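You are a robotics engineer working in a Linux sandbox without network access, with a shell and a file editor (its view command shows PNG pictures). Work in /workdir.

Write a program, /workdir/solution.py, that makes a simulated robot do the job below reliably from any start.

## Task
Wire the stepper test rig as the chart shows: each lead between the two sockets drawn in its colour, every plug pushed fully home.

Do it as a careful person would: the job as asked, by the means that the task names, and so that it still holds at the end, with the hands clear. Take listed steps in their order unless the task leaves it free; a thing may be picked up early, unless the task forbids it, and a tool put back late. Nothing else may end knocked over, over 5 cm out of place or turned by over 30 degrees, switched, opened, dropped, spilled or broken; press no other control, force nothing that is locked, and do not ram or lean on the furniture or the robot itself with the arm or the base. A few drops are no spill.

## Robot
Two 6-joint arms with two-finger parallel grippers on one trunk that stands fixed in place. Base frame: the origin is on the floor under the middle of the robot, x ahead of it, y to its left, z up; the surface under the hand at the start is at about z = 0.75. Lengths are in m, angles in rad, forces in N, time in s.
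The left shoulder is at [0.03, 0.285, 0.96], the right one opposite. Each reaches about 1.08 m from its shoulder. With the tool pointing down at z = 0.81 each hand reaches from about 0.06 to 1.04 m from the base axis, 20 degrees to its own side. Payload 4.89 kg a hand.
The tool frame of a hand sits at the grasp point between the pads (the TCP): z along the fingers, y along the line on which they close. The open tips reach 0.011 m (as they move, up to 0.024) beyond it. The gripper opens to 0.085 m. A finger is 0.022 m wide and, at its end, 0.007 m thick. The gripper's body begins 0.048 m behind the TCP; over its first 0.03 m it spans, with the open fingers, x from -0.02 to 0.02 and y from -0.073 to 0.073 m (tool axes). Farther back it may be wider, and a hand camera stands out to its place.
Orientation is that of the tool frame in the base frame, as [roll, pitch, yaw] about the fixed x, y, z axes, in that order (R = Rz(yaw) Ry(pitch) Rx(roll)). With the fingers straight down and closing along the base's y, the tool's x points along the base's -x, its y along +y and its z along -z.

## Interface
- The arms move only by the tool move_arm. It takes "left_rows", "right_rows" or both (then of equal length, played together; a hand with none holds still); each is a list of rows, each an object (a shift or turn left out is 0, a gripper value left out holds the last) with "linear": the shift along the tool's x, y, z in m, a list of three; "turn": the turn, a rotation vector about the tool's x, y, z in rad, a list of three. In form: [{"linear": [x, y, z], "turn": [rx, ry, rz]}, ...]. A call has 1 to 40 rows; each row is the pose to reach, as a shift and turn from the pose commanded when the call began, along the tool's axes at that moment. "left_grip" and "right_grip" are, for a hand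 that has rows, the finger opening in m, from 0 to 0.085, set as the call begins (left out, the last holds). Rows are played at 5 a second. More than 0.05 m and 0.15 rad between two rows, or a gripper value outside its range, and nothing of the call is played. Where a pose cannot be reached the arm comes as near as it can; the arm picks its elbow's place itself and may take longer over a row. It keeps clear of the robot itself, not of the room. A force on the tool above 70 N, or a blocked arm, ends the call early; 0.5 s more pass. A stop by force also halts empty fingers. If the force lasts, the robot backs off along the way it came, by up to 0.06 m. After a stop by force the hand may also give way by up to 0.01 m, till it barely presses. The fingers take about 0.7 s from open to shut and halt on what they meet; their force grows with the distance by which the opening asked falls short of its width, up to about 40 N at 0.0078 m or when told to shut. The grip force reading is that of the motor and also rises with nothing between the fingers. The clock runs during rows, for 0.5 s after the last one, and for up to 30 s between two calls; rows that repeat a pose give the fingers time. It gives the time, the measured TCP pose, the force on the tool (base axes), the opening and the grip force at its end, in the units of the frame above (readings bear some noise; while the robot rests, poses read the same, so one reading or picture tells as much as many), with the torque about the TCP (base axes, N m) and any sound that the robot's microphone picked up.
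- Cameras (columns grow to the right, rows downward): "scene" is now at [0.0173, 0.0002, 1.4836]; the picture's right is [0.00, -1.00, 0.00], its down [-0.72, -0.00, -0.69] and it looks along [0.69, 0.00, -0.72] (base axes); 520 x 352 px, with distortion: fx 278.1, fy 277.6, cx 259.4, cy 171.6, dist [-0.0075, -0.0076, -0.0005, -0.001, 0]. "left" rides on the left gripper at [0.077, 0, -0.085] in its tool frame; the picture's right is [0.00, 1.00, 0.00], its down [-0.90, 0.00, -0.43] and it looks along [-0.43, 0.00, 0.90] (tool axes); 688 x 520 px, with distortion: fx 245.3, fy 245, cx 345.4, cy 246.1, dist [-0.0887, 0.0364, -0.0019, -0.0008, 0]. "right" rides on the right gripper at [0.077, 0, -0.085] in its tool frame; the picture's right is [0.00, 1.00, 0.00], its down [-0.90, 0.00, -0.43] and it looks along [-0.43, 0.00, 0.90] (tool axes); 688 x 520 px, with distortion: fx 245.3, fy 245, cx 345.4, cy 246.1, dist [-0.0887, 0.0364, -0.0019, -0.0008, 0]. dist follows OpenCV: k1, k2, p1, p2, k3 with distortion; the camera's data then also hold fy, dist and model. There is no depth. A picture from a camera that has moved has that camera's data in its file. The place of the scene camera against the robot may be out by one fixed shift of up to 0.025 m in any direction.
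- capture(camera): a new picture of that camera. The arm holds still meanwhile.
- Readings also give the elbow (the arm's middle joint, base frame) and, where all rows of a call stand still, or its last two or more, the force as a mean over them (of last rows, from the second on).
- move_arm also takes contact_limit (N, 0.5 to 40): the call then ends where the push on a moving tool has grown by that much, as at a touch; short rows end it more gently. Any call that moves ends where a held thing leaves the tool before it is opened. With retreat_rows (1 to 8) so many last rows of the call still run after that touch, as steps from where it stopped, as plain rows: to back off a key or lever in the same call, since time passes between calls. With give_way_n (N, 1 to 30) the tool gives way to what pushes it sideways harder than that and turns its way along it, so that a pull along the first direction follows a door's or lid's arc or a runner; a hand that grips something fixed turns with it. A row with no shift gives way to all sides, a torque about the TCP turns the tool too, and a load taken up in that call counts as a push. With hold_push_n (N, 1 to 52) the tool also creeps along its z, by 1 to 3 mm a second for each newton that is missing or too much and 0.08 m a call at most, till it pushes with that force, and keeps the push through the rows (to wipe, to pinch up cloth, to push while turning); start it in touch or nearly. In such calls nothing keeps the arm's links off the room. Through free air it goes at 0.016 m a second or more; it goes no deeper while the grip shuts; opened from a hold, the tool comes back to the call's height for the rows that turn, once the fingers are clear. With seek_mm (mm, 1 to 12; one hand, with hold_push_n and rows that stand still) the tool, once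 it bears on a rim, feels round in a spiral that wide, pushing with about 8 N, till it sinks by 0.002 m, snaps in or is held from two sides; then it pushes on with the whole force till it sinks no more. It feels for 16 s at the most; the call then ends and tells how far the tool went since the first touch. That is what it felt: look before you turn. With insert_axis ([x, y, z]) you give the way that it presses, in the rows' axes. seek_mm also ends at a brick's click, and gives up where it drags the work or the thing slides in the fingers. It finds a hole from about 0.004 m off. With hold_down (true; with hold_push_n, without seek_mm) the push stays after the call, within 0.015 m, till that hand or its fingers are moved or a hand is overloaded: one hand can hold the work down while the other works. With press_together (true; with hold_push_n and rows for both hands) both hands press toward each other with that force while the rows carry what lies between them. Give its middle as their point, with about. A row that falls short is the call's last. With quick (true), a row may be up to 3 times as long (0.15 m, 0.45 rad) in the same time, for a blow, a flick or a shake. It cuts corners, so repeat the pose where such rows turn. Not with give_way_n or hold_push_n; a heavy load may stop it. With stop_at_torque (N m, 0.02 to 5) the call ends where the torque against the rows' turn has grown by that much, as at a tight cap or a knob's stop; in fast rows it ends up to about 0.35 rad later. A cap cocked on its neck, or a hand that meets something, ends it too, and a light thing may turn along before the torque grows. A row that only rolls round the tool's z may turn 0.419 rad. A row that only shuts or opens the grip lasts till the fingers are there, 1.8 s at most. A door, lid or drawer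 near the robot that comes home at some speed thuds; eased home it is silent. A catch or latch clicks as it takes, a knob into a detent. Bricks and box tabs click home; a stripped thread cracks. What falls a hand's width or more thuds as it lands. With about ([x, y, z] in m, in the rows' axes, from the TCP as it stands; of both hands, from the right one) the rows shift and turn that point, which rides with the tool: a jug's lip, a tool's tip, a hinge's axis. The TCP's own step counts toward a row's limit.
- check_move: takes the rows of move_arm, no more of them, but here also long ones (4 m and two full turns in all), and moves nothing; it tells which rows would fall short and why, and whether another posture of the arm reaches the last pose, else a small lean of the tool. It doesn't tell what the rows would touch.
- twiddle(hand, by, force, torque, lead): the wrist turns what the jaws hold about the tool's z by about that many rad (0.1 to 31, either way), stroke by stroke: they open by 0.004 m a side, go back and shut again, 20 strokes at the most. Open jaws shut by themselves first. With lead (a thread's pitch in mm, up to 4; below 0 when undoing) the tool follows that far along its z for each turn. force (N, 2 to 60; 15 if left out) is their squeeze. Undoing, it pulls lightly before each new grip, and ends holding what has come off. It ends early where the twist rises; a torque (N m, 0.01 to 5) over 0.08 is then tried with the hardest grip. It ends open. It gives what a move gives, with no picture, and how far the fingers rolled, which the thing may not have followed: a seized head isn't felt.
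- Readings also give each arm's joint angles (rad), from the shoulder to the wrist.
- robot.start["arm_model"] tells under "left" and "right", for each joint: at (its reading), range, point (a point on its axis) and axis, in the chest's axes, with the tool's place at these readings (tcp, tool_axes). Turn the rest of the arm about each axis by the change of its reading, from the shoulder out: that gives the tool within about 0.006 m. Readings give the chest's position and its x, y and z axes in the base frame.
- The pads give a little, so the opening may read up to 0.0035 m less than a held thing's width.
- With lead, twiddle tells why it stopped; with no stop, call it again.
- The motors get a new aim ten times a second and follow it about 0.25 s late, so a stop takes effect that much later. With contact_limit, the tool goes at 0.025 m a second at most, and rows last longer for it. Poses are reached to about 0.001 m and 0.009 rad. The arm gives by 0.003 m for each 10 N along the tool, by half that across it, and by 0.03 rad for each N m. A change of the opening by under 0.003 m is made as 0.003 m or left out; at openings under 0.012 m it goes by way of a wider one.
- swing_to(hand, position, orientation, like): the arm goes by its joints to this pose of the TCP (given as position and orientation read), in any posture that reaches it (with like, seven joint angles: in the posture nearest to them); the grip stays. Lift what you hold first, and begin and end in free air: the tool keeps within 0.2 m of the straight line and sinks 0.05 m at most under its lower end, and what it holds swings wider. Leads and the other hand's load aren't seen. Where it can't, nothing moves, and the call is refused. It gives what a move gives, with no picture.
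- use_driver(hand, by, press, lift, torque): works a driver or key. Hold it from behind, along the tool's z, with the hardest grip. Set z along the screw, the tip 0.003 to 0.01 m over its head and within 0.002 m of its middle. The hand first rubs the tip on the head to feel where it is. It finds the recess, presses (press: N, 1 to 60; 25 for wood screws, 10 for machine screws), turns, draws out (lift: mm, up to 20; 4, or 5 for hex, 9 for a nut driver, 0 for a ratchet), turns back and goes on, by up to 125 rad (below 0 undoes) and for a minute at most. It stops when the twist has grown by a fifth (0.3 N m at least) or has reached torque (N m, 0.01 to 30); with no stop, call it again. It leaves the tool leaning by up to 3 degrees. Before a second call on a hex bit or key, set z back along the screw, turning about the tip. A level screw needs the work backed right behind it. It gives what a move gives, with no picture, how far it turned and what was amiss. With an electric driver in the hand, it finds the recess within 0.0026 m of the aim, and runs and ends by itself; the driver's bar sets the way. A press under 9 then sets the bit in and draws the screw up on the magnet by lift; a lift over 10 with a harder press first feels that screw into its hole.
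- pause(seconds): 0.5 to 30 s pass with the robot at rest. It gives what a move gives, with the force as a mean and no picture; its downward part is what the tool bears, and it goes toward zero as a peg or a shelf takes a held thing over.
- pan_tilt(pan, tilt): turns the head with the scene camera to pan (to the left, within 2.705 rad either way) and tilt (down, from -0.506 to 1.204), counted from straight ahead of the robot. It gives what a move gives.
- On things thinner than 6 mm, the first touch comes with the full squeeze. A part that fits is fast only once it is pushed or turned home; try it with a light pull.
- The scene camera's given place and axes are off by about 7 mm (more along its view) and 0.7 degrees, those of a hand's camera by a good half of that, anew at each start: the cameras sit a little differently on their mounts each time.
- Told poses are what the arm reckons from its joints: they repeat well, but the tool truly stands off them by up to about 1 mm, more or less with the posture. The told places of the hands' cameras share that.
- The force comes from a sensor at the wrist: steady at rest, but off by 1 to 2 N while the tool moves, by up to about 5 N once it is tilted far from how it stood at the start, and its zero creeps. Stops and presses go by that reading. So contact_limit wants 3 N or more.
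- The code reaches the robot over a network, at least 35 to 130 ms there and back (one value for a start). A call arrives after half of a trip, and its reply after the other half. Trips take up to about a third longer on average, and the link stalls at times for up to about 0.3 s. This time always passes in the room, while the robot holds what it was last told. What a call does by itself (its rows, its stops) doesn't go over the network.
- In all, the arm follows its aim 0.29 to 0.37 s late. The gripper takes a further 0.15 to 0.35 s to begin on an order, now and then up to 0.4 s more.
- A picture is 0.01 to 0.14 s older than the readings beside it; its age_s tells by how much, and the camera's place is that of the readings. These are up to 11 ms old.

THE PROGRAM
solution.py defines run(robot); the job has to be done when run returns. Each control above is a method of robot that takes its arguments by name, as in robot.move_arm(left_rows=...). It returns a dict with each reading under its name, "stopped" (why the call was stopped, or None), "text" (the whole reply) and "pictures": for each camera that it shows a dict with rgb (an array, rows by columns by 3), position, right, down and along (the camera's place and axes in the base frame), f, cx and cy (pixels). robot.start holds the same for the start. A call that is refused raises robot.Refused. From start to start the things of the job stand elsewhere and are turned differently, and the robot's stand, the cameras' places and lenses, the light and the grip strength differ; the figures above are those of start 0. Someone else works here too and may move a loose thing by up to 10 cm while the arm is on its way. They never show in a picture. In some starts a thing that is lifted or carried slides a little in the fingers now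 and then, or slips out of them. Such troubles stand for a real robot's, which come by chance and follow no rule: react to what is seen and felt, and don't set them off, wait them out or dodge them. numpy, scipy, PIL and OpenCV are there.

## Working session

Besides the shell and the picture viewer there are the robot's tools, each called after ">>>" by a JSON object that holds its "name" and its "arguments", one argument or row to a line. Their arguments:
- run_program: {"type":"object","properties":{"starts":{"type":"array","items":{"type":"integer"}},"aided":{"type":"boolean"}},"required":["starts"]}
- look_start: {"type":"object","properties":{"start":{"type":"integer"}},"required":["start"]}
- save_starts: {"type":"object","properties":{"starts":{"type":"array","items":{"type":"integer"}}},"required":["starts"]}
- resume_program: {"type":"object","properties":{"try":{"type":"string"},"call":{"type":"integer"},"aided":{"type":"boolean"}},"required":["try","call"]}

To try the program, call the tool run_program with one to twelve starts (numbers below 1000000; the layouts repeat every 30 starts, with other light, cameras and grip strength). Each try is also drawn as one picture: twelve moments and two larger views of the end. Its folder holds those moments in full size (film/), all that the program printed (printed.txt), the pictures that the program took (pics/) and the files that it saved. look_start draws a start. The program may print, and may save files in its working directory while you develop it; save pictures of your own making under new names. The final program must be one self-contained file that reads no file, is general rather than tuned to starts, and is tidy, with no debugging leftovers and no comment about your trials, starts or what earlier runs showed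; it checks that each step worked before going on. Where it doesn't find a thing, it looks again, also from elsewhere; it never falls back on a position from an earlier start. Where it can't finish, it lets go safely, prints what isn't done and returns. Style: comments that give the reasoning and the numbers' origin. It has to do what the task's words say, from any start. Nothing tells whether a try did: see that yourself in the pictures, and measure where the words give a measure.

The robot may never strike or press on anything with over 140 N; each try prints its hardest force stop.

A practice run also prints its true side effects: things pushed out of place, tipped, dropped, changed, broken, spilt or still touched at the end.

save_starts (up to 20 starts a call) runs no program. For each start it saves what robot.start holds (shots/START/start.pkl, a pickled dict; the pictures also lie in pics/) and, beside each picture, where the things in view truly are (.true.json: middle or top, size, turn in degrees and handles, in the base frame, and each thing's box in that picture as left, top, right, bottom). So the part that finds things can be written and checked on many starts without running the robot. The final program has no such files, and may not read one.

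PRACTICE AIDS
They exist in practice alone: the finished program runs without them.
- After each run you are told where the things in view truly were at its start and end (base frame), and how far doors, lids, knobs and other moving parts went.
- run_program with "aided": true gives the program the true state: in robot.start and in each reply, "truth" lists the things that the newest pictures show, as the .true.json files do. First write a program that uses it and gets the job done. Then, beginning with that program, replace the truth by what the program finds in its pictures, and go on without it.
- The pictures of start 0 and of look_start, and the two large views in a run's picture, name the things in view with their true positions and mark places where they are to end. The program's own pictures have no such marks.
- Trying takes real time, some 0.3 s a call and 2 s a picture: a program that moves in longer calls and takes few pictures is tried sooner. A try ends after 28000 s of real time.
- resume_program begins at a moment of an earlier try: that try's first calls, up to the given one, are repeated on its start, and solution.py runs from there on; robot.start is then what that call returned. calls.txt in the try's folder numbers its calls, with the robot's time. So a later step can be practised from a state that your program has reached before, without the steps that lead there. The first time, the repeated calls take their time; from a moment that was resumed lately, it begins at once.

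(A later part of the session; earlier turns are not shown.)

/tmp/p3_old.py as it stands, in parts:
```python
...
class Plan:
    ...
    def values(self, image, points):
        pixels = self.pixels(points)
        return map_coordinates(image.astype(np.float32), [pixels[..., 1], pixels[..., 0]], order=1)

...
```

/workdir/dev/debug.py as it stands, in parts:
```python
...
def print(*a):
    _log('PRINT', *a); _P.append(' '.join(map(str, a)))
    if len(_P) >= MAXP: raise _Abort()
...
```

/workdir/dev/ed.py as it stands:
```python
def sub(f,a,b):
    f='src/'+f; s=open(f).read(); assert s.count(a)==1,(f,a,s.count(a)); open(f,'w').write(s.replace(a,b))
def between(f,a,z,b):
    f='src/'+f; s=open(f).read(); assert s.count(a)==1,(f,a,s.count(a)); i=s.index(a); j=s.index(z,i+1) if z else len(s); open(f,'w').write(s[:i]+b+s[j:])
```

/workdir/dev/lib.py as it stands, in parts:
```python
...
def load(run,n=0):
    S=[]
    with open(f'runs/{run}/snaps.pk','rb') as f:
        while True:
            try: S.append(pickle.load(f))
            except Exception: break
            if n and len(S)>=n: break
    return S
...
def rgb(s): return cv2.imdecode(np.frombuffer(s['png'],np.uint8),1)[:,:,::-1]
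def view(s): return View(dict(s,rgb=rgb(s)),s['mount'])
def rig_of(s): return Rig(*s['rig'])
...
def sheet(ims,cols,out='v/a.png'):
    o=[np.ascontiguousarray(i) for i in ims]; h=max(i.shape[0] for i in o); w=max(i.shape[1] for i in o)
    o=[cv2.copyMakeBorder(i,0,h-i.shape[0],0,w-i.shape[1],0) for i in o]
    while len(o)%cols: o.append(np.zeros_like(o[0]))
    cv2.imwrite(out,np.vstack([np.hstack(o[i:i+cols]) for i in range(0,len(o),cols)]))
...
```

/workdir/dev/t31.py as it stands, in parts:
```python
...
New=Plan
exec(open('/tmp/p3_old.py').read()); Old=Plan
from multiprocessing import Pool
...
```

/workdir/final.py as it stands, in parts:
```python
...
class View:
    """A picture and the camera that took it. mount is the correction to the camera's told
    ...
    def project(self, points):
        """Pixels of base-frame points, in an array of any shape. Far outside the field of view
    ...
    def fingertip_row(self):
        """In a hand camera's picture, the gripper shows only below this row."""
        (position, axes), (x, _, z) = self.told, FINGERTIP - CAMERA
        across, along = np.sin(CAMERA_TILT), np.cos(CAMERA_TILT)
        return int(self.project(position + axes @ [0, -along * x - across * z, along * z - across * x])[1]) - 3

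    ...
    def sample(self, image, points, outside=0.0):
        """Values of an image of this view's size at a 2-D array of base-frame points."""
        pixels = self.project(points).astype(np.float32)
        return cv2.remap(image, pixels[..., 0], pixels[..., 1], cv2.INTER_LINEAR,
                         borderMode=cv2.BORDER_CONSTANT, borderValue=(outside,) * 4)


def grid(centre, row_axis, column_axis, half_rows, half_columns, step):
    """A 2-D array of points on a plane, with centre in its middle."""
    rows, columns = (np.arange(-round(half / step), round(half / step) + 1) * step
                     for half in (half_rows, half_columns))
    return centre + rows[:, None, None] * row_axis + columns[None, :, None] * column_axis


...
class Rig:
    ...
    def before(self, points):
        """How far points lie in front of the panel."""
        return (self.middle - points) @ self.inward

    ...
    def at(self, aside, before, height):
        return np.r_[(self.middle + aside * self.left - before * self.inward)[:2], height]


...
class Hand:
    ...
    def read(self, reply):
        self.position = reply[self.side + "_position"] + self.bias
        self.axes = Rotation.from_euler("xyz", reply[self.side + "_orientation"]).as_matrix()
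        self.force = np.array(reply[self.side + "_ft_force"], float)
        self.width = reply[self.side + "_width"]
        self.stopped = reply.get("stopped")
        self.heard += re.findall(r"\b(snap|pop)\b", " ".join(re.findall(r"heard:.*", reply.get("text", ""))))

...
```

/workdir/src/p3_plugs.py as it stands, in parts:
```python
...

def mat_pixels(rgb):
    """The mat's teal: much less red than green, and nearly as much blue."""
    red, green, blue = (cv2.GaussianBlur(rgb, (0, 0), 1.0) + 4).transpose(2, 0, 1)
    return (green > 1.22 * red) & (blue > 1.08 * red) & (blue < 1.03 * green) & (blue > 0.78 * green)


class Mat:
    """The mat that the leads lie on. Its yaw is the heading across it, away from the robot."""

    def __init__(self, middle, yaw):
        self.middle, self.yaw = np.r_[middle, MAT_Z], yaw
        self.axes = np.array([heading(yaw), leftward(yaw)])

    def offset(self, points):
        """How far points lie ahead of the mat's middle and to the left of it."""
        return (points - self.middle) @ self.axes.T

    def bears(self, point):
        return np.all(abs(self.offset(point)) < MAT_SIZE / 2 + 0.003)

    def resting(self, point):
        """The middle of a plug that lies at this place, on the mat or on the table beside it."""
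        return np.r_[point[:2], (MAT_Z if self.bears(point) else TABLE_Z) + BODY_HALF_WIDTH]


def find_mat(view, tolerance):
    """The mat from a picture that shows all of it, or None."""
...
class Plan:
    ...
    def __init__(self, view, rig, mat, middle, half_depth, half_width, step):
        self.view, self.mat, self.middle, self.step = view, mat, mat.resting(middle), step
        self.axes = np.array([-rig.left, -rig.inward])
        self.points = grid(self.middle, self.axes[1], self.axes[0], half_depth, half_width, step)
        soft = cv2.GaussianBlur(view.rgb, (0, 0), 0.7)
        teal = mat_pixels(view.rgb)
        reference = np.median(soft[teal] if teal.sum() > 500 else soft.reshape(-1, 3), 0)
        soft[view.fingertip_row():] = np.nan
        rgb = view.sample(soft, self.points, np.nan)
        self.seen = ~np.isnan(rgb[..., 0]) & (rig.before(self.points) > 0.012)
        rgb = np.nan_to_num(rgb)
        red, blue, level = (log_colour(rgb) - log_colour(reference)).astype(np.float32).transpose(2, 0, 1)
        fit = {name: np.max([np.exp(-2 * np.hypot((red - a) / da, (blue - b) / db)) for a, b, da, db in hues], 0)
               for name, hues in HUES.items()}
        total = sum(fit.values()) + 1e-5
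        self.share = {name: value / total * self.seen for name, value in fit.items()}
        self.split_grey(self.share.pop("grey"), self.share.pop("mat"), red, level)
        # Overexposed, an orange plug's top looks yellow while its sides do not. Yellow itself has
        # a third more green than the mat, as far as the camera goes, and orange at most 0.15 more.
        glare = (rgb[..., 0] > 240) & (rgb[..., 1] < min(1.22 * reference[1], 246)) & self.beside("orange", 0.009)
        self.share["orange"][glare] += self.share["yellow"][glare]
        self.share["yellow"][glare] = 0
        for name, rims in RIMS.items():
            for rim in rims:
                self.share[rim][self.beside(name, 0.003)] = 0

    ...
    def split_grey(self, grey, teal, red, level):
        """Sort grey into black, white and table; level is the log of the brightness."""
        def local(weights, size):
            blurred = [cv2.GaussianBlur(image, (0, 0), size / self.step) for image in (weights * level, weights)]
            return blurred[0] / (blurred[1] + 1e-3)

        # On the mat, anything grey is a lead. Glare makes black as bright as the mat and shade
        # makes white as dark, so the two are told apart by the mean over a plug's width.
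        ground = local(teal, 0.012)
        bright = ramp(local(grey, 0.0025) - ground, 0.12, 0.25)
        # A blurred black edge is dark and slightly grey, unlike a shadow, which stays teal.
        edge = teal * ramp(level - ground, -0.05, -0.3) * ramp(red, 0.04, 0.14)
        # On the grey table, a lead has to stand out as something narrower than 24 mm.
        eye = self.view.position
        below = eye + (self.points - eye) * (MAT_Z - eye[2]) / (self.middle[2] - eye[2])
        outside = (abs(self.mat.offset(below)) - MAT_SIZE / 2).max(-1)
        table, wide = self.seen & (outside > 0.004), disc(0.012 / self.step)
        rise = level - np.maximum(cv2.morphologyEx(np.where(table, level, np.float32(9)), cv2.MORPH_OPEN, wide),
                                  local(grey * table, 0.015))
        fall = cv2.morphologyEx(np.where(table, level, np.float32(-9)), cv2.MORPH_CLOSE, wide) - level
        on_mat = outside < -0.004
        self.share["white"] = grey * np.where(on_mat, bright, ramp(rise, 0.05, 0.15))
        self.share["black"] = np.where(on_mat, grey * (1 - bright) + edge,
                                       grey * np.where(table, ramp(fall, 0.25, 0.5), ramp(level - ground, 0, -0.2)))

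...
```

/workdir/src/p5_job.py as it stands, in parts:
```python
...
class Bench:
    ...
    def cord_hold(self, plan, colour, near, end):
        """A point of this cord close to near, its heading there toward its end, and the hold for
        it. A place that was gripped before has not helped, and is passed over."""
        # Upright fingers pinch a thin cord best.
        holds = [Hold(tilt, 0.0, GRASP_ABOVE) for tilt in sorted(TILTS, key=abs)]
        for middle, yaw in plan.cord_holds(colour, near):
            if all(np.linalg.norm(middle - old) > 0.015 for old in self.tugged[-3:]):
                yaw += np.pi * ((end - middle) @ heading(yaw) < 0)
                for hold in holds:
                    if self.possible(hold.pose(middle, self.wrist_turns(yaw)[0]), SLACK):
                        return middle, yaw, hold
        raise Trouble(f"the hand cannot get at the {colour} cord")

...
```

View /tmp/c.png

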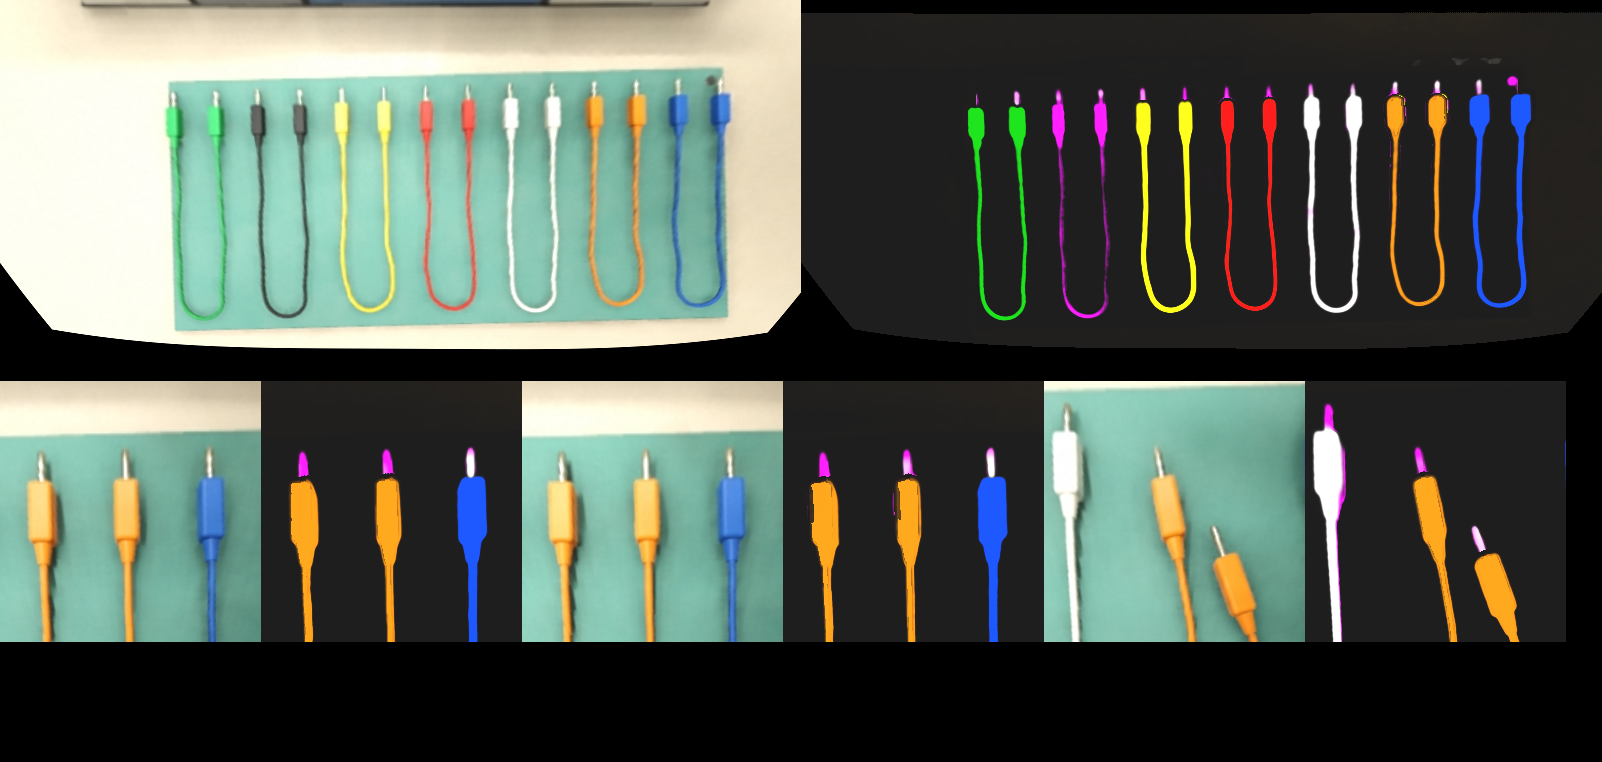

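```bash
cd /workdir; grep -B7 "cord is not in the fingers" runs/033_start167/log.txt | cut -c1-170 | head -60; grep -c TUG runs/033_start167/log.txt
```

```text
c91 t137 TUG (orange,Plan,[u-202 d135 z762],[u-208 d167 z762],[u-202 d195 z762])
c92 t142   . move 6  u-206.0 d138.8 z854.4 F [-0.4 -0.3  0.8] w26.0 g0 
c93 t142   pic 27
c94 t143   . move 3 {'right_gri': 0.019} u-207.5 d160.4 z825.5 F [-0.5  0.2  0.7] w18.8 g0 
c95 t146   . move 2 {'contact_l': 6} u-207.2 d162.0 z786.5 F [ 0.2 -0.5  2.3] w18.8 g0 stopped in row 2 (right hand): the force on the tool changed by as much as was aske
c96 t147   . move 1  u-208.3 d162.2 z787.5 F [-0.3 -0.1  0.9] w18.8 g0 
c97 t148   . move 1 {'right_gri': 0.0} u-208.3 d161.1 z787.6 F [-0.2 -0.6  1. ] w0.0 g30 
c97 t148 PRINT orange lead: the orange cord is not in the fingers
--
c480 t794 TUG (orange,Plan,[u-192 d155 z762],[u-192 d155 z762],[u-202 d225 z762])
c481 t796   . move 3  u-200.0 d179.8 z855.2 F [-0.2 -0.6  0.7] w26.0 g0 
c482 t796   pic 89
c483 t797   . move 4 {'right_gri': 0.019} u-200.4 d207.3 z825.3 F [-0.7  0.1  0.2] w18.8 g0 
c484 t800   . move 2 {'contact_l': 6} u-199.7 d207.4 z786.4 F [-0.8 -0.3  2.8] w18.8 g0 stopped in row 2 (right hand): the force on the tool changed by as much as was ask
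c485 t801   . move 1  u-199.5 d207.6 z787.5 F [-0.7  0.1  0.3] w18.8 g0 
c486 t802   . move 1 {'right_gri': 0.0} u-199.5 d207.6 z787.6 F [-0.7  0.   0.4] w0.0 g31 
c486 t802 PRINT orange lead: the orange cord is not in the fingers
--
c540 t887 TUG (orange,Plan,[u-180 d331 z762],[u-180 d331 z762],[u-160 d225 z762])
c541 t890   . move 5  u-184.6 d295.9 z857.0 F [-0.5  0.3 -0.1] w26.0 g0 
c542 t890   pic 109
c543 t892   . move 5 {'right_gri': 0.019} u-186.3 d324.9 z819.0 F [0.  0.1 0.3] w19.2 g0 
c544 t894   . move 2 {'contact_l': 6} u-186.4 d325.2 z783.6 F [-0.4 -0.2  2.3] w18.8 g0 stopped in row 2 (right hand): the force on the tool changed by as much as was ask
c545 t895   . move 1  u-186.6 d325.2 z784.9 F [ 0.4  0.7 -0.2] w18.8 g0 
c546 t896   . move 1 {'right_gri': 0.0} u-186.7 d325.2 z785.0 F [ 0.2  0.4 -0.3] w0.0 g30 
c546 t896 PRINT orange lead: the orange cord is not in the fingers
--
c753 t1278 TUG (orange,Plan,[u-77 d18 z762],[u-77 d18 z762],[u-67 d215 z762])
c754 t1281   . move 6  u5.5 d59.4 z854.2 F [-1.1 -0.9  0.5] w25.6 g0 
c755 t1281   pic 174
c756 t1283   . move 3 {'right_gri': 0.019} u14.0 d36.2 z826.8 F [-8.1 -2.6 17.1] w19.6 g2 
c757 t1284   . move 2 {'contact_l': 6} u14.3 d36.1 z827.0 F [-4.7 -1.2  4.9] w18.8 g0 stopped in row 1 (right hand): the force on the tool changed by as much as was asked
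c758 t1285   . move 1  u13.4 d36.1 z827.8 F [-4.1 -2.1  2.8] w18.8 g0 
c759 t1286   . move 1 {'right_gri': 0.0} u13.5 d35.1 z827.8 F [-0.7 -1.7  0.3] w0.0 g30 
c759 t1286 PRINT orange lead: the orange cord is not in the fingers
--
c769 t1298 TUG (orange,Plan,[u-98 d34 z762],[u-98 d34 z762],[u-98 d225 z762])
c770 t1300   . move 4  u-112.6 d60.2 z856.0 F [-0.5 -0.7 -0.2] w26.0 g0 
c771 t1300   pic 179
c772 t1302   . move 5 {'right_gri': 0.019} u-90.6 d36.0 z827.5 F [-3.9  2.  15.9] w20.0 g2 
c773 t1303   . move 2 {'contact_l': 6} u-90.9 d36.2 z826.3 F [-4.2 -1.   1.8] w19.2 g0 stopped in row 1 (right hand): the force on the tool changed by as much as was aske
c774 t1304   . move 1  u-92.6 d36.1 z827.7 F [-3.5 -1.9  1.6] w18.8 g0 
c775 t1305   . move 1 {'right_gri': 0.0} u-92.5 d36.1 z827.7 F [-0.7 -1.5 -0.1] w0.0 g31 
c775 t1305 PRINT orange lead: the orange cord is not in the fingers
--
c783 t1314 TUG (orange,Plan,[u19 d109 z762],[u19 d77 z762],[u19 d185 z762])
c784 t1317   . move 5  u8.6 d59.5 z855.5 F [-0.4 -0.8  0.2] w26.0 g0 
c785 t1317   pic 183
c786 t1319   . move 5 {'right_gri': 0.019} u10.3 d53.5 z820.2 F [ 0.  -0.2  3.4] w18.8 g0 
c787 t1320   . move 2 {'contact_l': 6} u10.7 d53.4 z818.1 F [-1.  -1.4  4. ] w18.8 g0 stopped in row 1 (right hand): the force on the tool changed by as much as was asked
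c788 t1321   . move 1  u10.2 d53.1 z819.2 F [-1.2 -1.2  2.8] w18.8 g0 
c789 t1323   . move 1 {'right_gri': 0.0} u10.3 d53.3 z818.7 F [-0.5 -0.9  0.9] w0.0 g30 
c789 t1323 PRINT orange lead: the orange cord is not in the fingers
--
c901 t1505 TUG (orange,Plan,[u107 d50 z762],[u107 d50 z762],[u107 d185 z762])
c902 t1509   . move 9  u148.0 d58.9 z854.6 F [-1.2 -2.   0.8] w26.0 g0 
c903 t1509   pic 217
c904 t1513   . move 2 {'right_gri': 0.019} u129.4 d28.8 z819.5 F [-2.1  2.1  2. ] w19.6 g1 
c905 t1515   . move 2 {'contact_l': 6} u129.1 d29.6 z784.0 F [-2.3 -3.2  1.8] w18.8 g0 stopped in row 2 (right hand): the force on the tool changed by as much as was aske
c906 t1516   . move 1  u128.9 d29.7 z785.5 F [-1.1 -1.9  0. ] w19.2 g0 
37
```

```bash
cd /workdir; cat > dev/tugs.py <<'E'
import sys,re
for r in sys.argv[1:]:
    L=open(r+'/log.txt').read().splitlines(); o=[]
    for i,l in enumerate(L):
        if ' TUG ' in l:
            seg=L[i+1:i+9]
            c=next((x for x in seg if 'contact_l' in x),None); g=next((x for x in seg if "gri': 0.0}" in x),None)
            if c and g: o.append(f"{l.split('(')[1][:3]} d{re.search(r' d([-0-9]+)',c).group(1)} z{re.search(r' z([0-9.]+)',c).group(1)[1:]}{'' if 'stopped' in c else 'free'} w{re.search(r' w([-0-9.]+)',g).group(1)}")
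    if o: print(r[5:],' | '.join(o))
E
python3 dev/tugs.py runs/033_start167 runs/019_* runs/018_*; grep -m3 -A1 "contact_l.: 6" runs/033_start167/log.txt | cut -c1-120; cat > /tmp/t.py <<'E'
exec(open('dev/lib.py').read())
S=load('033_start167',112)
ims=[]
for i,(u,d) in ((27,(-207.2,162)),(89,(-199.7,207.4)),(109,(-186.4,325.2))):
    s=S[i]; v=view(s); r=rig_of(s); im=np.ascontiguousarray(rgb(s)[...,::-1])
    p=v.project(r.at(u/1000,d/1000,0.758)); cv2.circle(im,tuple(int(x) for x in p),3,(255,0,255),-1)
    x,y=p.astype(int); ims.append(cv2.resize(im[max(y-90,0):y+90,x-110:x+110],None,fx=2.5,fy=2.5))
sheet(ims,3,'/tmp/c.png')
E
python3 /tmp/t.py
```

```text
033_start167 ora d137 z80.3 w2.0 | ora d162 z86.5 w0.0 | ora d197 z80.4 w2.0 | ora d207 z86.4 w0.0 | ora d223 z80.4 w2.4 | ora d228 z80.6 w2.0 | ora d325 z83.6 w0.0 | ora d266 z80.5 w2.4 | ora d230 z80.5 w1.5 | ora d316 z80.4 w2.8 | ora d205 z80.4 w2.8 | ora d212 z80.6 w2.0 | ora d269 z83.9 w2.4 | ora d224 z80.4 w2.0 | ora d131 z80.3 w2.0 | ora d200 z80.4 w1.5 | ora d36 z27.0 w0.0 | ora d36 z26.3 w0.0 | ora d53 z18.1 w0.0 | ora d68 z80.6 w2.0 | ora d286 z80.4 w1.5 | ora d88 z83.9 w2.0 | ora d94 z80.6 w3.2 | ora d29 z84.0 w13.6 | ora d48 z21.2 w0.4 | ora d82 z84.6 w2.4 | ora d118 z91.4 w3.2 | ora d163 z83.8 w2.4 | ora d30 z83.9 w12.7 | ora d203 z80.2 w1.5 | ora d115 z86.6 w2.0
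019_start104 whi d158 z80.1 w2.6
019_start112 bla d232 z73.8 w2.6 | bla d110 z80.0 w2.6 | ora d67 z79.9 w2.6
019_start114 whi d124 z79.8 w2.8
019_start90 red d81 z80.1 w2.9 | red d81 z80.5 w2.1
019_start93 red d70 z80.1 w2.0
018_start89 gre d58 z04.3 w0.0 | gre d121 z79.9 w4.0 | gre d72 z80.1 w2.8 | gre d79 z79.9 w2.5 | gre d166 z79.8 w2.5 | gre d123 z79.7 w3.1 | gre d82 z80.0 w2.5 | gre d77 z79.7 w2.8 | gre d64 z83.0 w3.1 | gre d230 z79.8 w1.9
c27 t36   . move 2 {'contact_l': 6} u-67.3 d123.0 z782.8 F [0.1 0.5 0.1] w26.5 g0 
c28 t38   . move 1 {'right_gri': 0.0} u-67.4 d123.0 z782.8 F [-0.4  0.4  0.6] w12.0 g37 
--
c30 t42   . move 1 {'contact_l': 6} u-69.9 d212.2 z783.0 F [ 0.1 -0.2  0.5] w12.0 g38 
c31 t43   . move 1 {'right_gri': 0.026} u-69.9 d212.3 z783.0 F [-0.3 -0.6  0.8] w26.0 g0 
--
c38 t53   . move 2 {'contact_l': 6} u-26.1 d127.3 z783.7 F [ 0.2 -0.7  0.6] w26.0 g0 
c39 t55   . move 1 {'right_gri': 0.0} u-26.2 d127.4 z783.7 F [-0.7 -0.8  0.4] w12.0 g37 
```

View /tmp/c.png

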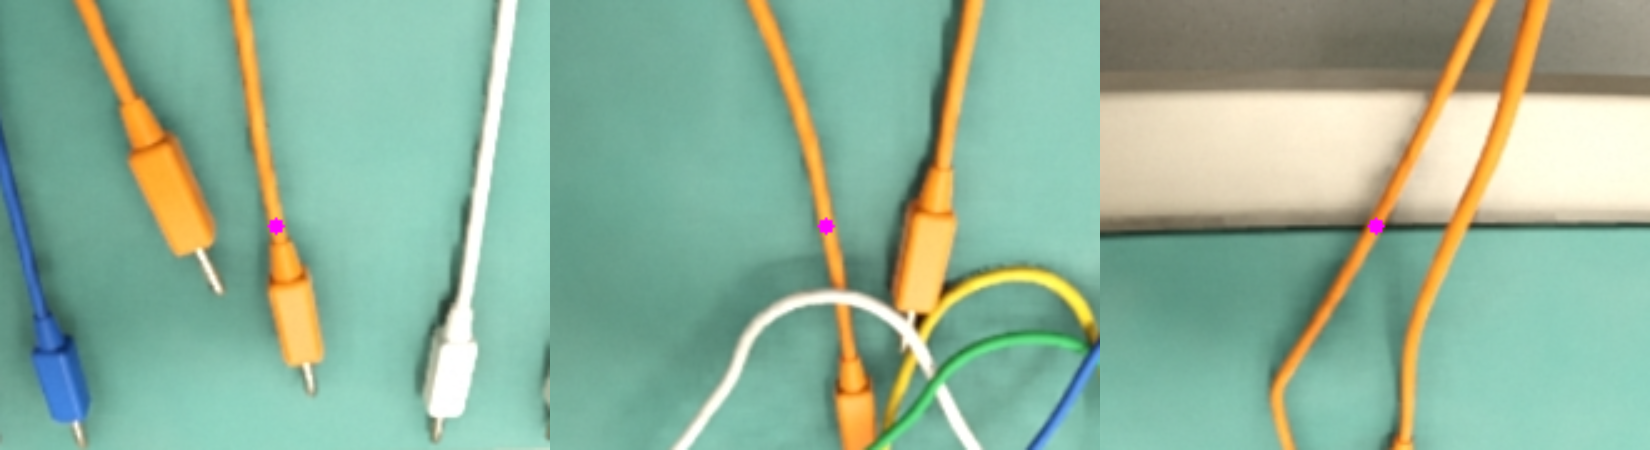

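```bash
cd /workdir; PYTHONPATH=dev python3 - <<'E'
from ed import sub,between
sub('p5_job.py','''        it. A place that was gripped before has not helped, and is passed over."""
''','''        it. A place that was gripped before has not helped, and is passed over. So is any within
        0.06 m of the panel, where the fingers would come down on the plugs that are home."""
''')
sub('p5_job.py','''            if all(np.linalg.norm(middle - old) > 0.015 for old in self.tugged[-3:]):
''','''            untried = all(np.linalg.norm(middle - old) > 0.015 for old in self.tugged[-3:])
            if untried and self.rig.before(middle) > 0.06:
''')
sub('p3_plugs.py','''        # Overexposed, an orange plug's top looks yellow while its sides do not. Yellow itself has
        # a third more green than the mat, as far as the camera goes, and orange at most 0.15 more.
''','''        # With its red overexposed, an orange plug's top looks yellow, though its sides do not. It has
        # at most 1.15 times the mat's green; true yellow has 1.3 times, or is overexposed in that too.
''')
E
dev/build.sh
```

```text
1398 final.py
```

>>> {"name": "run_program", "arguments": {
  "starts": [167,251,230],
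  "aided": true
}}

```text
start 167: the program ran to its end; ended at 918 s after 576 calls; force stops 0; side effects: none; picture: runs/034_start167/film.png
truly, at the start (base frame, m): test lead middle [0.414, 0.099, 0.759]; banana plug middle [0.536, 0.123, 0.762], turned -89.0 degrees; banana plug middle [0.537, 0.081, 0.762], turned -89.0 degrees; test lead middle [0.419, -0.069, 0.759]; banana plug middle [0.54, -0.045, 0.762], turned -89.0 degrees; banana plug middle [0.541, -0.087, 0.762], turned -89.0 degrees; test lead middle [0.423, -0.237, 0.759]; banana plug middle [0.545, -0.213, 0.762], turned -89.0 degrees; banana plug middle [0.546, -0.255, 0.762], turned -88.0 degrees; test lead middle [0.425, -0.32, 0.759]; banana plug middle [0.547, -0.296, 0.762], turned -89.0 degrees; banana plug middle [0.548, -0.338, 0.762], turned -89.0 degrees; test lead middle [0.412, 0.183, 0.759]; banana plug middle [0.534, 0.207, 0.762], turned -89.0 degrees; banana plug middle [0.535, 0.165, 0.762], turned -89.0 degrees; test lead middle [0.417, 0.015, 0.759]
truly, at the end (base frame, m): test lead middle [0.543, 0.137, 0.785]; banana plug middle [0.641, 0.266, 0.8], turned -90.0 degrees; banana plug middle [0.641, 0.01, 0.8], turned -90.0 degrees; test lead middle [0.522, 0.193, 0.778]; banana plug middle [0.641, 0.228, 0.8], turned -90.0 degrees; banana plug middle [0.641, 0.151, 0.8], turned -90.0 degrees; test lead middle [0.522, 0.075, 0.78]; banana plug middle [0.641, 0.113, 0.8], turned -90.0 degrees; banana plug middle [0.641, 0.046, 0.8], turned -90.0 degrees; test lead middle [0.528, -0.111, 0.78]; banana plug middle [0.641, -0.026, 0.8], turned -90.0 degrees; banana plug middle [0.642, -0.194, 0.8], turned -90.0 degrees; test lead middle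 [0.532, -0.163, 0.784]; banana plug middle [0.641, -0.062, 0.8], turned -90.0 degrees; banana plug middle [0.642, -0.266, 0.8], turned -90.0 degrees; test lead middle [0.526, -0.165, 0.779]
home 14 prints 1 All seven leads are home.

start 251: the program ran to its end; ended at 1028 s after 600 calls; force stops 0; side effects: none; picture: runs/034_start251/film.png
truly, at the start (base frame, m): test lead middle [0.527, 0.048, 0.759]; banana plug middle [0.649, 0.069, 0.762], turned -90.0 degrees; banana plug middle [0.649, 0.027, 0.762], turned -90.0 degrees; test lead middle [0.527, -0.12, 0.759]; banana plug middle [0.65, -0.099, 0.762], turned -90.0 degrees; banana plug middle [0.65, -0.141, 0.762], turned -90.0 degrees; test lead middle [0.528, -0.288, 0.759]; banana plug middle [0.65, -0.267, 0.762], turned -90.0 degrees; banana plug middle [0.65, -0.309, 0.762], turned -90.0 degrees; test lead middle [0.527, -0.372, 0.759]; banana plug middle [0.65, -0.351, 0.762], turned -90.0 degrees; banana plug middle [0.65, -0.393, 0.762], turned -90.0 degrees; test lead middle [0.527, 0.132, 0.759]; banana plug middle [0.649, 0.153, 0.762], turned -90.0 degrees; banana plug middle [0.649, 0.111, 0.762], turned -90.0 degrees; test lead middle [0.527, -0.036, 0.759]
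truly, at the end (base frame, m): test lead middle [0.631, -0.019, 0.785]; banana plug middle [0.724, 0.112, 0.8], turned -87.0 degrees; banana plug middle [0.736, -0.143, 0.8], turned -87.0 degrees; test lead middle [0.609, 0.031, 0.778]; banana plug middle [0.726, 0.074, 0.8], turned -87.0 degrees; banana plug middle [0.729, -0.002, 0.8], turned -88.0 degrees; test lead middle [0.613, -0.074, 0.78]; banana plug middle [0.731, -0.04, 0.8], turned -87.0 degrees; banana plug middle [0.734, -0.107, 0.8], turned -87.0 degrees; test lead middle [0.628, -0.267, 0.78]; banana plug middle [0.737, -0.179, 0.8], turned -87.0 degrees; banana plug middle [0.745, -0.347, 0.8], turned -88.0 degrees; test lead middle [0.635, -0.321, 0.784]; banana plug middle [0.739, -0.215, 0.8], turned -87.0 degrees; banana plug middle [0.748, -0.419, 0.8], turned -87.0 degrees; test lead middle [0.628, -0.319, 0.778]
home 14 prints 1 All seven leads are home.

start 230: the program ran to its end; ended at 903 s after 569 calls; force stops 0; side effects: none; picture: runs/034_start230/film.png
truly, at the start (base frame, m): test lead middle [0.356, -0.003, 0.759]; banana plug middle [0.478, 0.021, 0.762], turned -89.0 degrees; banana plug middle [0.479, -0.021, 0.762], turned -89.0 degrees; test lead middle [0.361, -0.171, 0.759]; banana plug middle [0.482, -0.146, 0.762], turned -89.0 degrees; banana plug middle [0.483, -0.188, 0.762], turned -89.0 degrees; test lead middle [0.365, -0.339, 0.759]; banana plug middle [0.486, -0.314, 0.762], turned -89.0 degrees; banana plug middle [0.488, -0.356, 0.762], turned -89.0 degrees; test lead middle [0.367, -0.422, 0.759]; banana plug middle [0.489, -0.398, 0.762], turned -89.0 degrees; banana plug middle [0.49, -0.44, 0.762], turned -89.0 degrees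; test lead middle [0.354, 0.081, 0.759]; banana plug middle [0.476, 0.105, 0.762], turned -89.0 degrees; banana plug middle [0.477, 0.063, 0.762], turned -89.0 degrees; test lead middle [0.359, -0.087, 0.759]
truly, at the end (base frame, m): test lead middle [0.501, -0.025, 0.785]; banana plug middle [0.604, 0.1, 0.8], turned -92.0 degrees; banana plug middle [0.595, -0.156, 0.8], turned -92.0 degrees; test lead middle [0.483, 0.031, 0.778]; banana plug middle [0.603, 0.062, 0.8], turned -92.0 degrees; banana plug middle [0.6, -0.015, 0.8], turned -92.0 degrees; test lead middle [0.478, -0.086, 0.78]; banana plug middle [0.599, -0.053, 0.8], turned -92.0 degrees; banana plug middle [0.596, -0.12, 0.8], turned -92.0 degrees; test lead middle [0.477, -0.275, 0.78]; banana plug middle [0.594, -0.192, 0.8], turned -92.0 degrees; banana plug middle [0.588, -0.36, 0.8], turned -92.0 degrees; test lead middle [0.48, -0.324, 0.784]; banana plug middle [0.593, -0.228, 0.8], turned -92.0 degrees; banana plug middle [0.586, -0.432, 0.8], turned -92.0 degrees; test lead middle [0.473, -0.323, 0.778]
home 14 prints 2 orange lead: the plug has shifted in the fingers
```

```bash
cd /workdir; cat > dev/t32.py <<'E'
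exec(open('dev/lib.py').read())
import json
out=[];fail=[]
for r in glob.glob('shots/*'):
    n=int(r[6:]); st=pickle.load(open(r+'/start.pkl','rb'))
    T=[t for t in json.load(open(r+'/pics/000_scene.true.json'))] if False else None
    sv=View(st['pictures']['scene']); m=find_mat(sv,0.06)
    if m is None: fail.append(n); continue
    for c in ('scene','right','left'):
        v=View(st['pictures'][c]); g=grid(m.middle,m.axes[0],m.axes[1],0.09,0.24,0.004)
        soft=cv2.GaussianBlur(v.rgb,(0,0),1.0)+4
        if c!='scene': soft[v.fingertip_row():]=np.nan
        x=v.sample(soft,g,np.nan).reshape(-1,3); x=x[np.isfinite(x[:,0])]
        if len(x)<1500: continue
        x=x[x[:,1]>1.12*x[:,0]]
        md=np.median(x,0); out.append((n,c,round(float(np.median(x[:,1]/x[:,0])),2),round(float(np.median(x[:,2]/x[:,1])),2),round(float(np.median(x[:,2]/x[:,0])),2)))
print(len(out),'scene fails',fail)
for k,name in ((2,'G/R >1.22'),(3,'B/G .78..1.03'),(4,'B/R >1.08')):
    s=sorted(out,key=lambda o:o[k]); print(name,[(o[0],o[1][0],o[k]) for o in s[:6]],s[len(s)//2][k],[(o[0],o[1][0],o[k]) for o in s[-5:]])
E
python3 dev/t32.py
```

```text
507 scene fails []
G/R >1.22 [(246, 'l', 1.34), (251, 'r', 1.35), (299, 's', 1.35), (277, 's', 1.36), (318, 's', 1.36), (225, 'r', 1.37)] 1.47 [(315, 'r', 1.63), (200, 'l', 1.63), (1, 'r', 1.63), (286, 'l', 1.65), (230, 'l', 1.7)]
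B/G .78..1.03 [(338, 'r', 0.82), (5, 'r', 0.86), (313, 'l', 0.86), (271, 'r', 0.87), (313, 's', 0.87), (328, 's', 0.87)] 0.92 [(218, 'r', 0.99), (254, 'r', 0.99), (235, 'l', 1.0), (287, 'r', 1.0), (230, 'l', 1.01)]
B/R >1.08 [(338, 'r', 1.18), (5, 'r', 1.19), (251, 'r', 1.21), (299, 's', 1.21), (299, 'r', 1.21), (20, 'l', 1.21)] 1.36 [(205, 's', 1.6), (287, 'r', 1.6), (286, 'l', 1.61), (315, 'r', 1.62), (230, 'l', 1.73)]
```

```bash
cd /workdir; cp src/p3_plugs.py /tmp/p3_old.py; PYTHONPATH=dev python3 - <<'E'
from ed import sub,between
sub('p3_plugs.py','''    return (green > 1.22 * red) & (blue > 1.08 * red) & (blue < 1.03 * green) & (blue > 0.78 * green)
''','''    greenish = green > 1.22 * red
    # In neutral light the mat's blue is 0.92 of its green. The camera's cast is taken out by that.
    ratios = (blue / green)[greenish]
    blue = blue * 0.92 / np.median(np.r_[ratios[abs(ratios - 0.92) < 0.17], 0.92])
    return greenish & (blue > 1.08 * red) & (blue < 1.03 * green) & (blue > 0.78 * green)
''')
E
cat > dev/t33.py <<'E'
exec(open('dev/lib.py').read())
new=mat_pixels
src=open('/tmp/p3_old.py').read(); exec(src[src.index('def mat_pixels'):src.index('class Mat:')]); old=mat_pixels
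V=[(View(pickle.load(open(r+'/start.pkl','rb'))['pictures']['scene']),0.06) for r in sorted(glob.glob('shots/*'))]
H=[]
for run in sorted(glob.glob('runs/03[34]_start*')+glob.glob('runs/018_start*')):
    S=load(run[5:],90); H+=[(view(s),0.012) for s in S if s['rig'] is not None and s['position'][2]>1.08 and s['call']>18][::10]
for name,set_ in (('scene',V),('hand',H)):
  base=None
  for cast in ((1,1,1),(1,1,.87),(1,1,1.1),(1.08,1,.92),(.9,1,1.06)):
    res=[]
    for f in (old,new):
        mat_pixels=f; r=[]
        for v,tol in set_:
            keep=v.rgb; v.rgb=np.minimum(keep*np.float32(cast),255); r.append(find_mat(v,tol)); v.rgb=keep
        res.append(r)
    base=base or res[0]
    print(name,cast,len(set_),*[f'{k}: missed {sum(m is None for m in r)} worst shift {max(np.linalg.norm(m.middle-b.middle) for m,b in zip(r,base) if m and b)*1000:.1f} mm;' for k,r in zip(('old','new'),res)])
E
python3 dev/t33.py
```

```text
scene (1, 1, 1) 170 old: missed 0 worst shift 0.0 mm; new: missed 6 worst shift 6.6 mm;
scene (1, 1, 0.87) 170 old: missed 24 worst shift 31.4 mm; new: missed 106 worst shift 1571.0 mm;
scene (1, 1, 1.1) 170 old: missed 54 worst shift 29.4 mm; new: missed 1 worst shift 4.8 mm;
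scene (1.08, 1, 0.92) 170 old: missed 9 worst shift 6.6 mm; new: missed 53 worst shift 1579.6 mm;
scene (0.9, 1, 1.06) 170 old: missed 4 worst shift 36.0 mm; new: missed 4 worst shift 16.5 mm;
hand (1, 1, 1) 103 old: missed 0 worst shift 0.0 mm; new: missed 0 worst shift 1.1 mm;
hand (1, 1, 0.87) 103 old: missed 17 worst shift 1.9 mm; new: missed 4 worst shift 1.1 mm;
hand (1, 1, 1.1) 103 old: missed 31 worst shift 1.4 mm; new: missed 0 worst shift 1.1 mm;
hand (1.08, 1, 0.92) 103 old: missed 19 worst shift 1.6 mm; new: missed 0 worst shift 1.1 mm;
hand (0.9, 1, 1.06) 103 old: missed 14 worst shift 2.5 mm; new: missed 1 worst shift 1.6 mm;
```

```bash
cd /workdir; cat > dev/t33.py <<'E'
exec(open('dev/lib.py').read())
src=open('/tmp/p3_old.py').read(); exec(src[src.index('def mat_pixels'):src.index('class Mat:')]); old=mat_pixels
def mk(q,nom,lo,hi):
    def f(rgb):
        red, green, blue = (cv2.GaussianBlur(rgb, (0, 0), 1.0) + 4).transpose(2, 0, 1)
        greenish = green > 1.22 * red
        ratios = (blue / green)[greenish]
        blue = blue * nom / np.percentile(np.r_[ratios[(ratios>lo)&(ratios<hi)], nom],q)
        return greenish & (blue > 1.08 * red) & (blue < 1.03 * green) & (blue > 0.78 * green)
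    return f
Fs={'old':old,'q15':mk(15,0.90,0.74,1.08),'q25':mk(25,0.91,0.74,1.08)}
V=[(View(pickle.load(open(r+'/start.pkl','rb'))['pictures']['scene']),0.06) for r in sorted(glob.glob('shots/*'))]
H=[]
for run in sorted(glob.glob('runs/03[34]_start*')+glob.glob('runs/018_start*')):
    S=load(run[5:],90); H+=[(view(s),0.012) for s in S if s['rig'] is not None and s['position'][2]>1.08 and s['call']>18][::10]
for name,set_ in (('scene',V),('hand',H)):
  base=None
  for cast in ((1,1,1),(1,1,.87),(1,1,1.1),(1.08,1,.92),(.9,1,1.06)):
    res=[]
    for f in Fs.values():
        mat_pixels=f; r=[]
        for v,tol in set_:
            keep=v.rgb; v.rgb=np.minimum(keep*np.float32(cast),255); r.append(find_mat(v,tol)); v.rgb=keep
        res.append(r)
    base=base or res[0]
    print(name,cast,len(set_),*[f'{k}: missed {sum(m is None for m in r)} shift {max(np.linalg.norm(m.middle-b.middle) for m,b in zip(r,base) if m and b)*1000:.1f};' for k,r in zip(Fs,res)])
E
python3 dev/t33.py
```

```text
scene (1, 1, 1) 170 old: missed 0 shift 0.0; q15: missed 0 shift 4.5; q25: missed 0 shift 4.5;
scene (1, 1, 0.87) 170 old: missed 24 shift 31.4; q15: missed 0 shift 5.5; q25: missed 16 shift 13.1;
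scene (1, 1, 1.1) 170 old: missed 54 shift 29.4; q15: missed 0 shift 7.1; q25: missed 0 shift 25.6;
scene (1.08, 1, 0.92) 170 old: missed 9 shift 6.6; q15: missed 0 shift 3.9; q25: missed 2 shift 3.9;
scene (0.9, 1, 1.06) 170 old: missed 4 shift 36.0; q15: missed 2 shift 3.9; q25: missed 2 shift 2835.2;
hand (1, 1, 1) 103 old: missed 0 shift 0.0; q15: missed 0 shift 1.1; q25: missed 0 shift 1.1;
hand (1, 1, 0.87) 103 old: missed 17 shift 1.9; q15: missed 4 shift 1.1; q25: missed 4 shift 1.1;
hand (1, 1, 1.1) 103 old: missed 31 shift 1.4; q15: missed 4 shift 0.8; q25: missed 3 shift 0.7;
hand (1.08, 1, 0.92) 103 old: missed 19 shift 1.6; q15: missed 1 shift 1.1; q25: missed 0 shift 1.1;
hand (0.9, 1, 1.06) 103 old: missed 14 shift 2.5; q15: missed 1 shift 1.3; q25: missed 1 shift 1.6;
```

```bash
cd /workdir && ls && grep -n "0.92" src/p3_plugs.py && sed -n 1,80p src/p3_plugs.py && cat dev/build.sh && cat dev/ed.py
```

```text
__pycache__
dev
final.py
pics
runs
shots
solution.py
src
src_v1
src_v2
src_v3
src_v4
start0
v
12:    # In neutral light the mat's blue is 0.92 of its green. The camera's cast is taken out by that.
14:    blue = blue * 0.92 / np.median(np.r_[ratios[abs(ratios - 0.92) < 0.17], 0.92])
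# ---------------------------------------------------------------- mat and plugs

Plug = namedtuple("Plug", "middle yaw score")
# From near by a plug scores over 0.8, while a bight of raised cord stays under this.
SURE = 0.6


def mat_pixels(rgb):
    """The mat's teal: much less red than green, and nearly as much blue."""
    red, green, blue = (cv2.GaussianBlur(rgb, (0, 0), 1.0) + 4).transpose(2, 0, 1)
    greenish = green > 1.22 * red
    # In neutral light the mat's blue is 0.92 of its green. The camera's cast is taken out by that.
    ratios = (blue / green)[greenish]
    blue = blue * 0.92 / np.median(np.r_[ratios[abs(ratios - 0.92) < 0.17], 0.92])
    return greenish & (blue > 1.08 * red) & (blue < 1.03 * green) & (blue > 0.78 * green)


class Mat:
    """The mat that the leads lie on. Its yaw is the heading across it, away from the robot."""

    def __init__(self, middle, yaw):
        self.middle, self.yaw = np.r_[middle, MAT_Z], yaw
        self.axes = np.array([heading(yaw), leftward(yaw)])

    def offset(self, points):
        """How far points lie ahead of the mat's middle and to the left of it."""
        return (points - self.middle) @ self.axes.T

    def bears(self, point):
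        return np.all(abs(self.offset(point)) < MAT_SIZE / 2 + 0.003)

    def resting(self, point):
        """The middle of a plug that lies at this place, on the mat or on the table beside it."""
        return np.r_[point[:2], (MAT_Z if self.bears(point) else TABLE_Z) + BODY_HALF_WIDTH]


def find_mat(view, tolerance):
    """The mat from a picture that shows all of it, or None."""
    mask = cv2.morphologyEx(mat_pixels(view.rgb).astype(np.uint8), cv2.MORPH_OPEN, disc(1))
    outlines, _ = cv2.findContours(cv2.morphologyEx(mask, cv2.MORPH_CLOSE, disc(4)),
                                   cv2.RETR_EXTERNAL, cv2.CHAIN_APPROX_NONE)
    for outline in sorted(outlines, key=cv2.contourArea, reverse=True)[:4]:
        middle, size, turn = cv2.minAreaRect(view.on_plane(outline, MAT_Z * UP)[:, :2].astype(np.float32))
        if np.all(abs(np.sort(size) - MAT_SIZE) < tolerance):
            turn += 90 * (size[0] > size[1])
            return Mat(middle, np.radians((turn + 90) % 180 - 90))
    return None


def log_colour(rgb):
    logs = np.log(rgb + 8)
    return np.stack([logs[..., 0] - logs[..., 1], logs[..., 2] - logs[..., 1], logs.mean(-1)], -1)


def plug_parts(middle, yaw):
    """Corner points of a level plug's convex parts: body, sleeve, and the cord's stiff start."""
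    axes = np.array([heading(yaw), leftward(yaw), UP])
    # The body's edges are rounded off by about 1 mm.
    wide, narrow = BODY_HALF_WIDTH, BODY_HALF_WIDTH - 0.001
    square = np.array([(a * s, b * t) for a, b in ((wide, narrow), (narrow, wide))
                       for s in (-1, 1) for t in (-1, 1)])
    circle = np.array([(np.cos(a), np.sin(a)) for a in np.arange(8) * np.pi / 4])
    rear, tail = -BODY_HALF, -BODY_HALF - SLEEVE
    parts = (((BODY_HALF, square), (rear, square)),
             ((rear, 0.0043 * circle), (tail, 0.0025 * circle)),
             ((tail, 0.002 * circle), (tail - 0.006, 0.002 * circle)))
    return [middle + np.vstack([np.column_stack([np.full(8, x), ring]) for x, ring in part]) @ axes
            for part in parts]


class Plan:
    """A picture redrawn on a level plane and sorted into the colours of the leads.

    Rows run away from the rig and columns to its right. The gripper is left out.
    """

    def __init__(self, view, rig, mat, middle, half_depth, half_width, step):
        self.view, self.mat, self.middle, self.step = view, mat, mat.resting(middle), step
        self.axes = np.array([-rig.left, -rig.inward])
        self.points = grid(self.middle, self.axes[1], self.axes[0], half_depth, half_width, step)
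#!/bin/bash
cd /workdir
cat src/p[0-9]*.py > final.py
if [ "$1" = final ]; then cp final.py solution.py; else cat final.py dev/debug.py $1 > solution.py; fi
python3 -m py_compile solution.py && wc -l final.py
def sub(f,a,b):
    f='src/'+f; s=open(f).read(); assert s.count(a)==1,(f,a,s.count(a)); open(f,'w').write(s.replace(a,b))
def between(f,a,z,b):
    f='src/'+f; s=open(f).read(); assert s.count(a)==1,(f,a,s.count(a)); i=s.index(a); j=s.index(z,i+1) if z else len(s); open(f,'w').write(s[:i]+b+s[j:])
```

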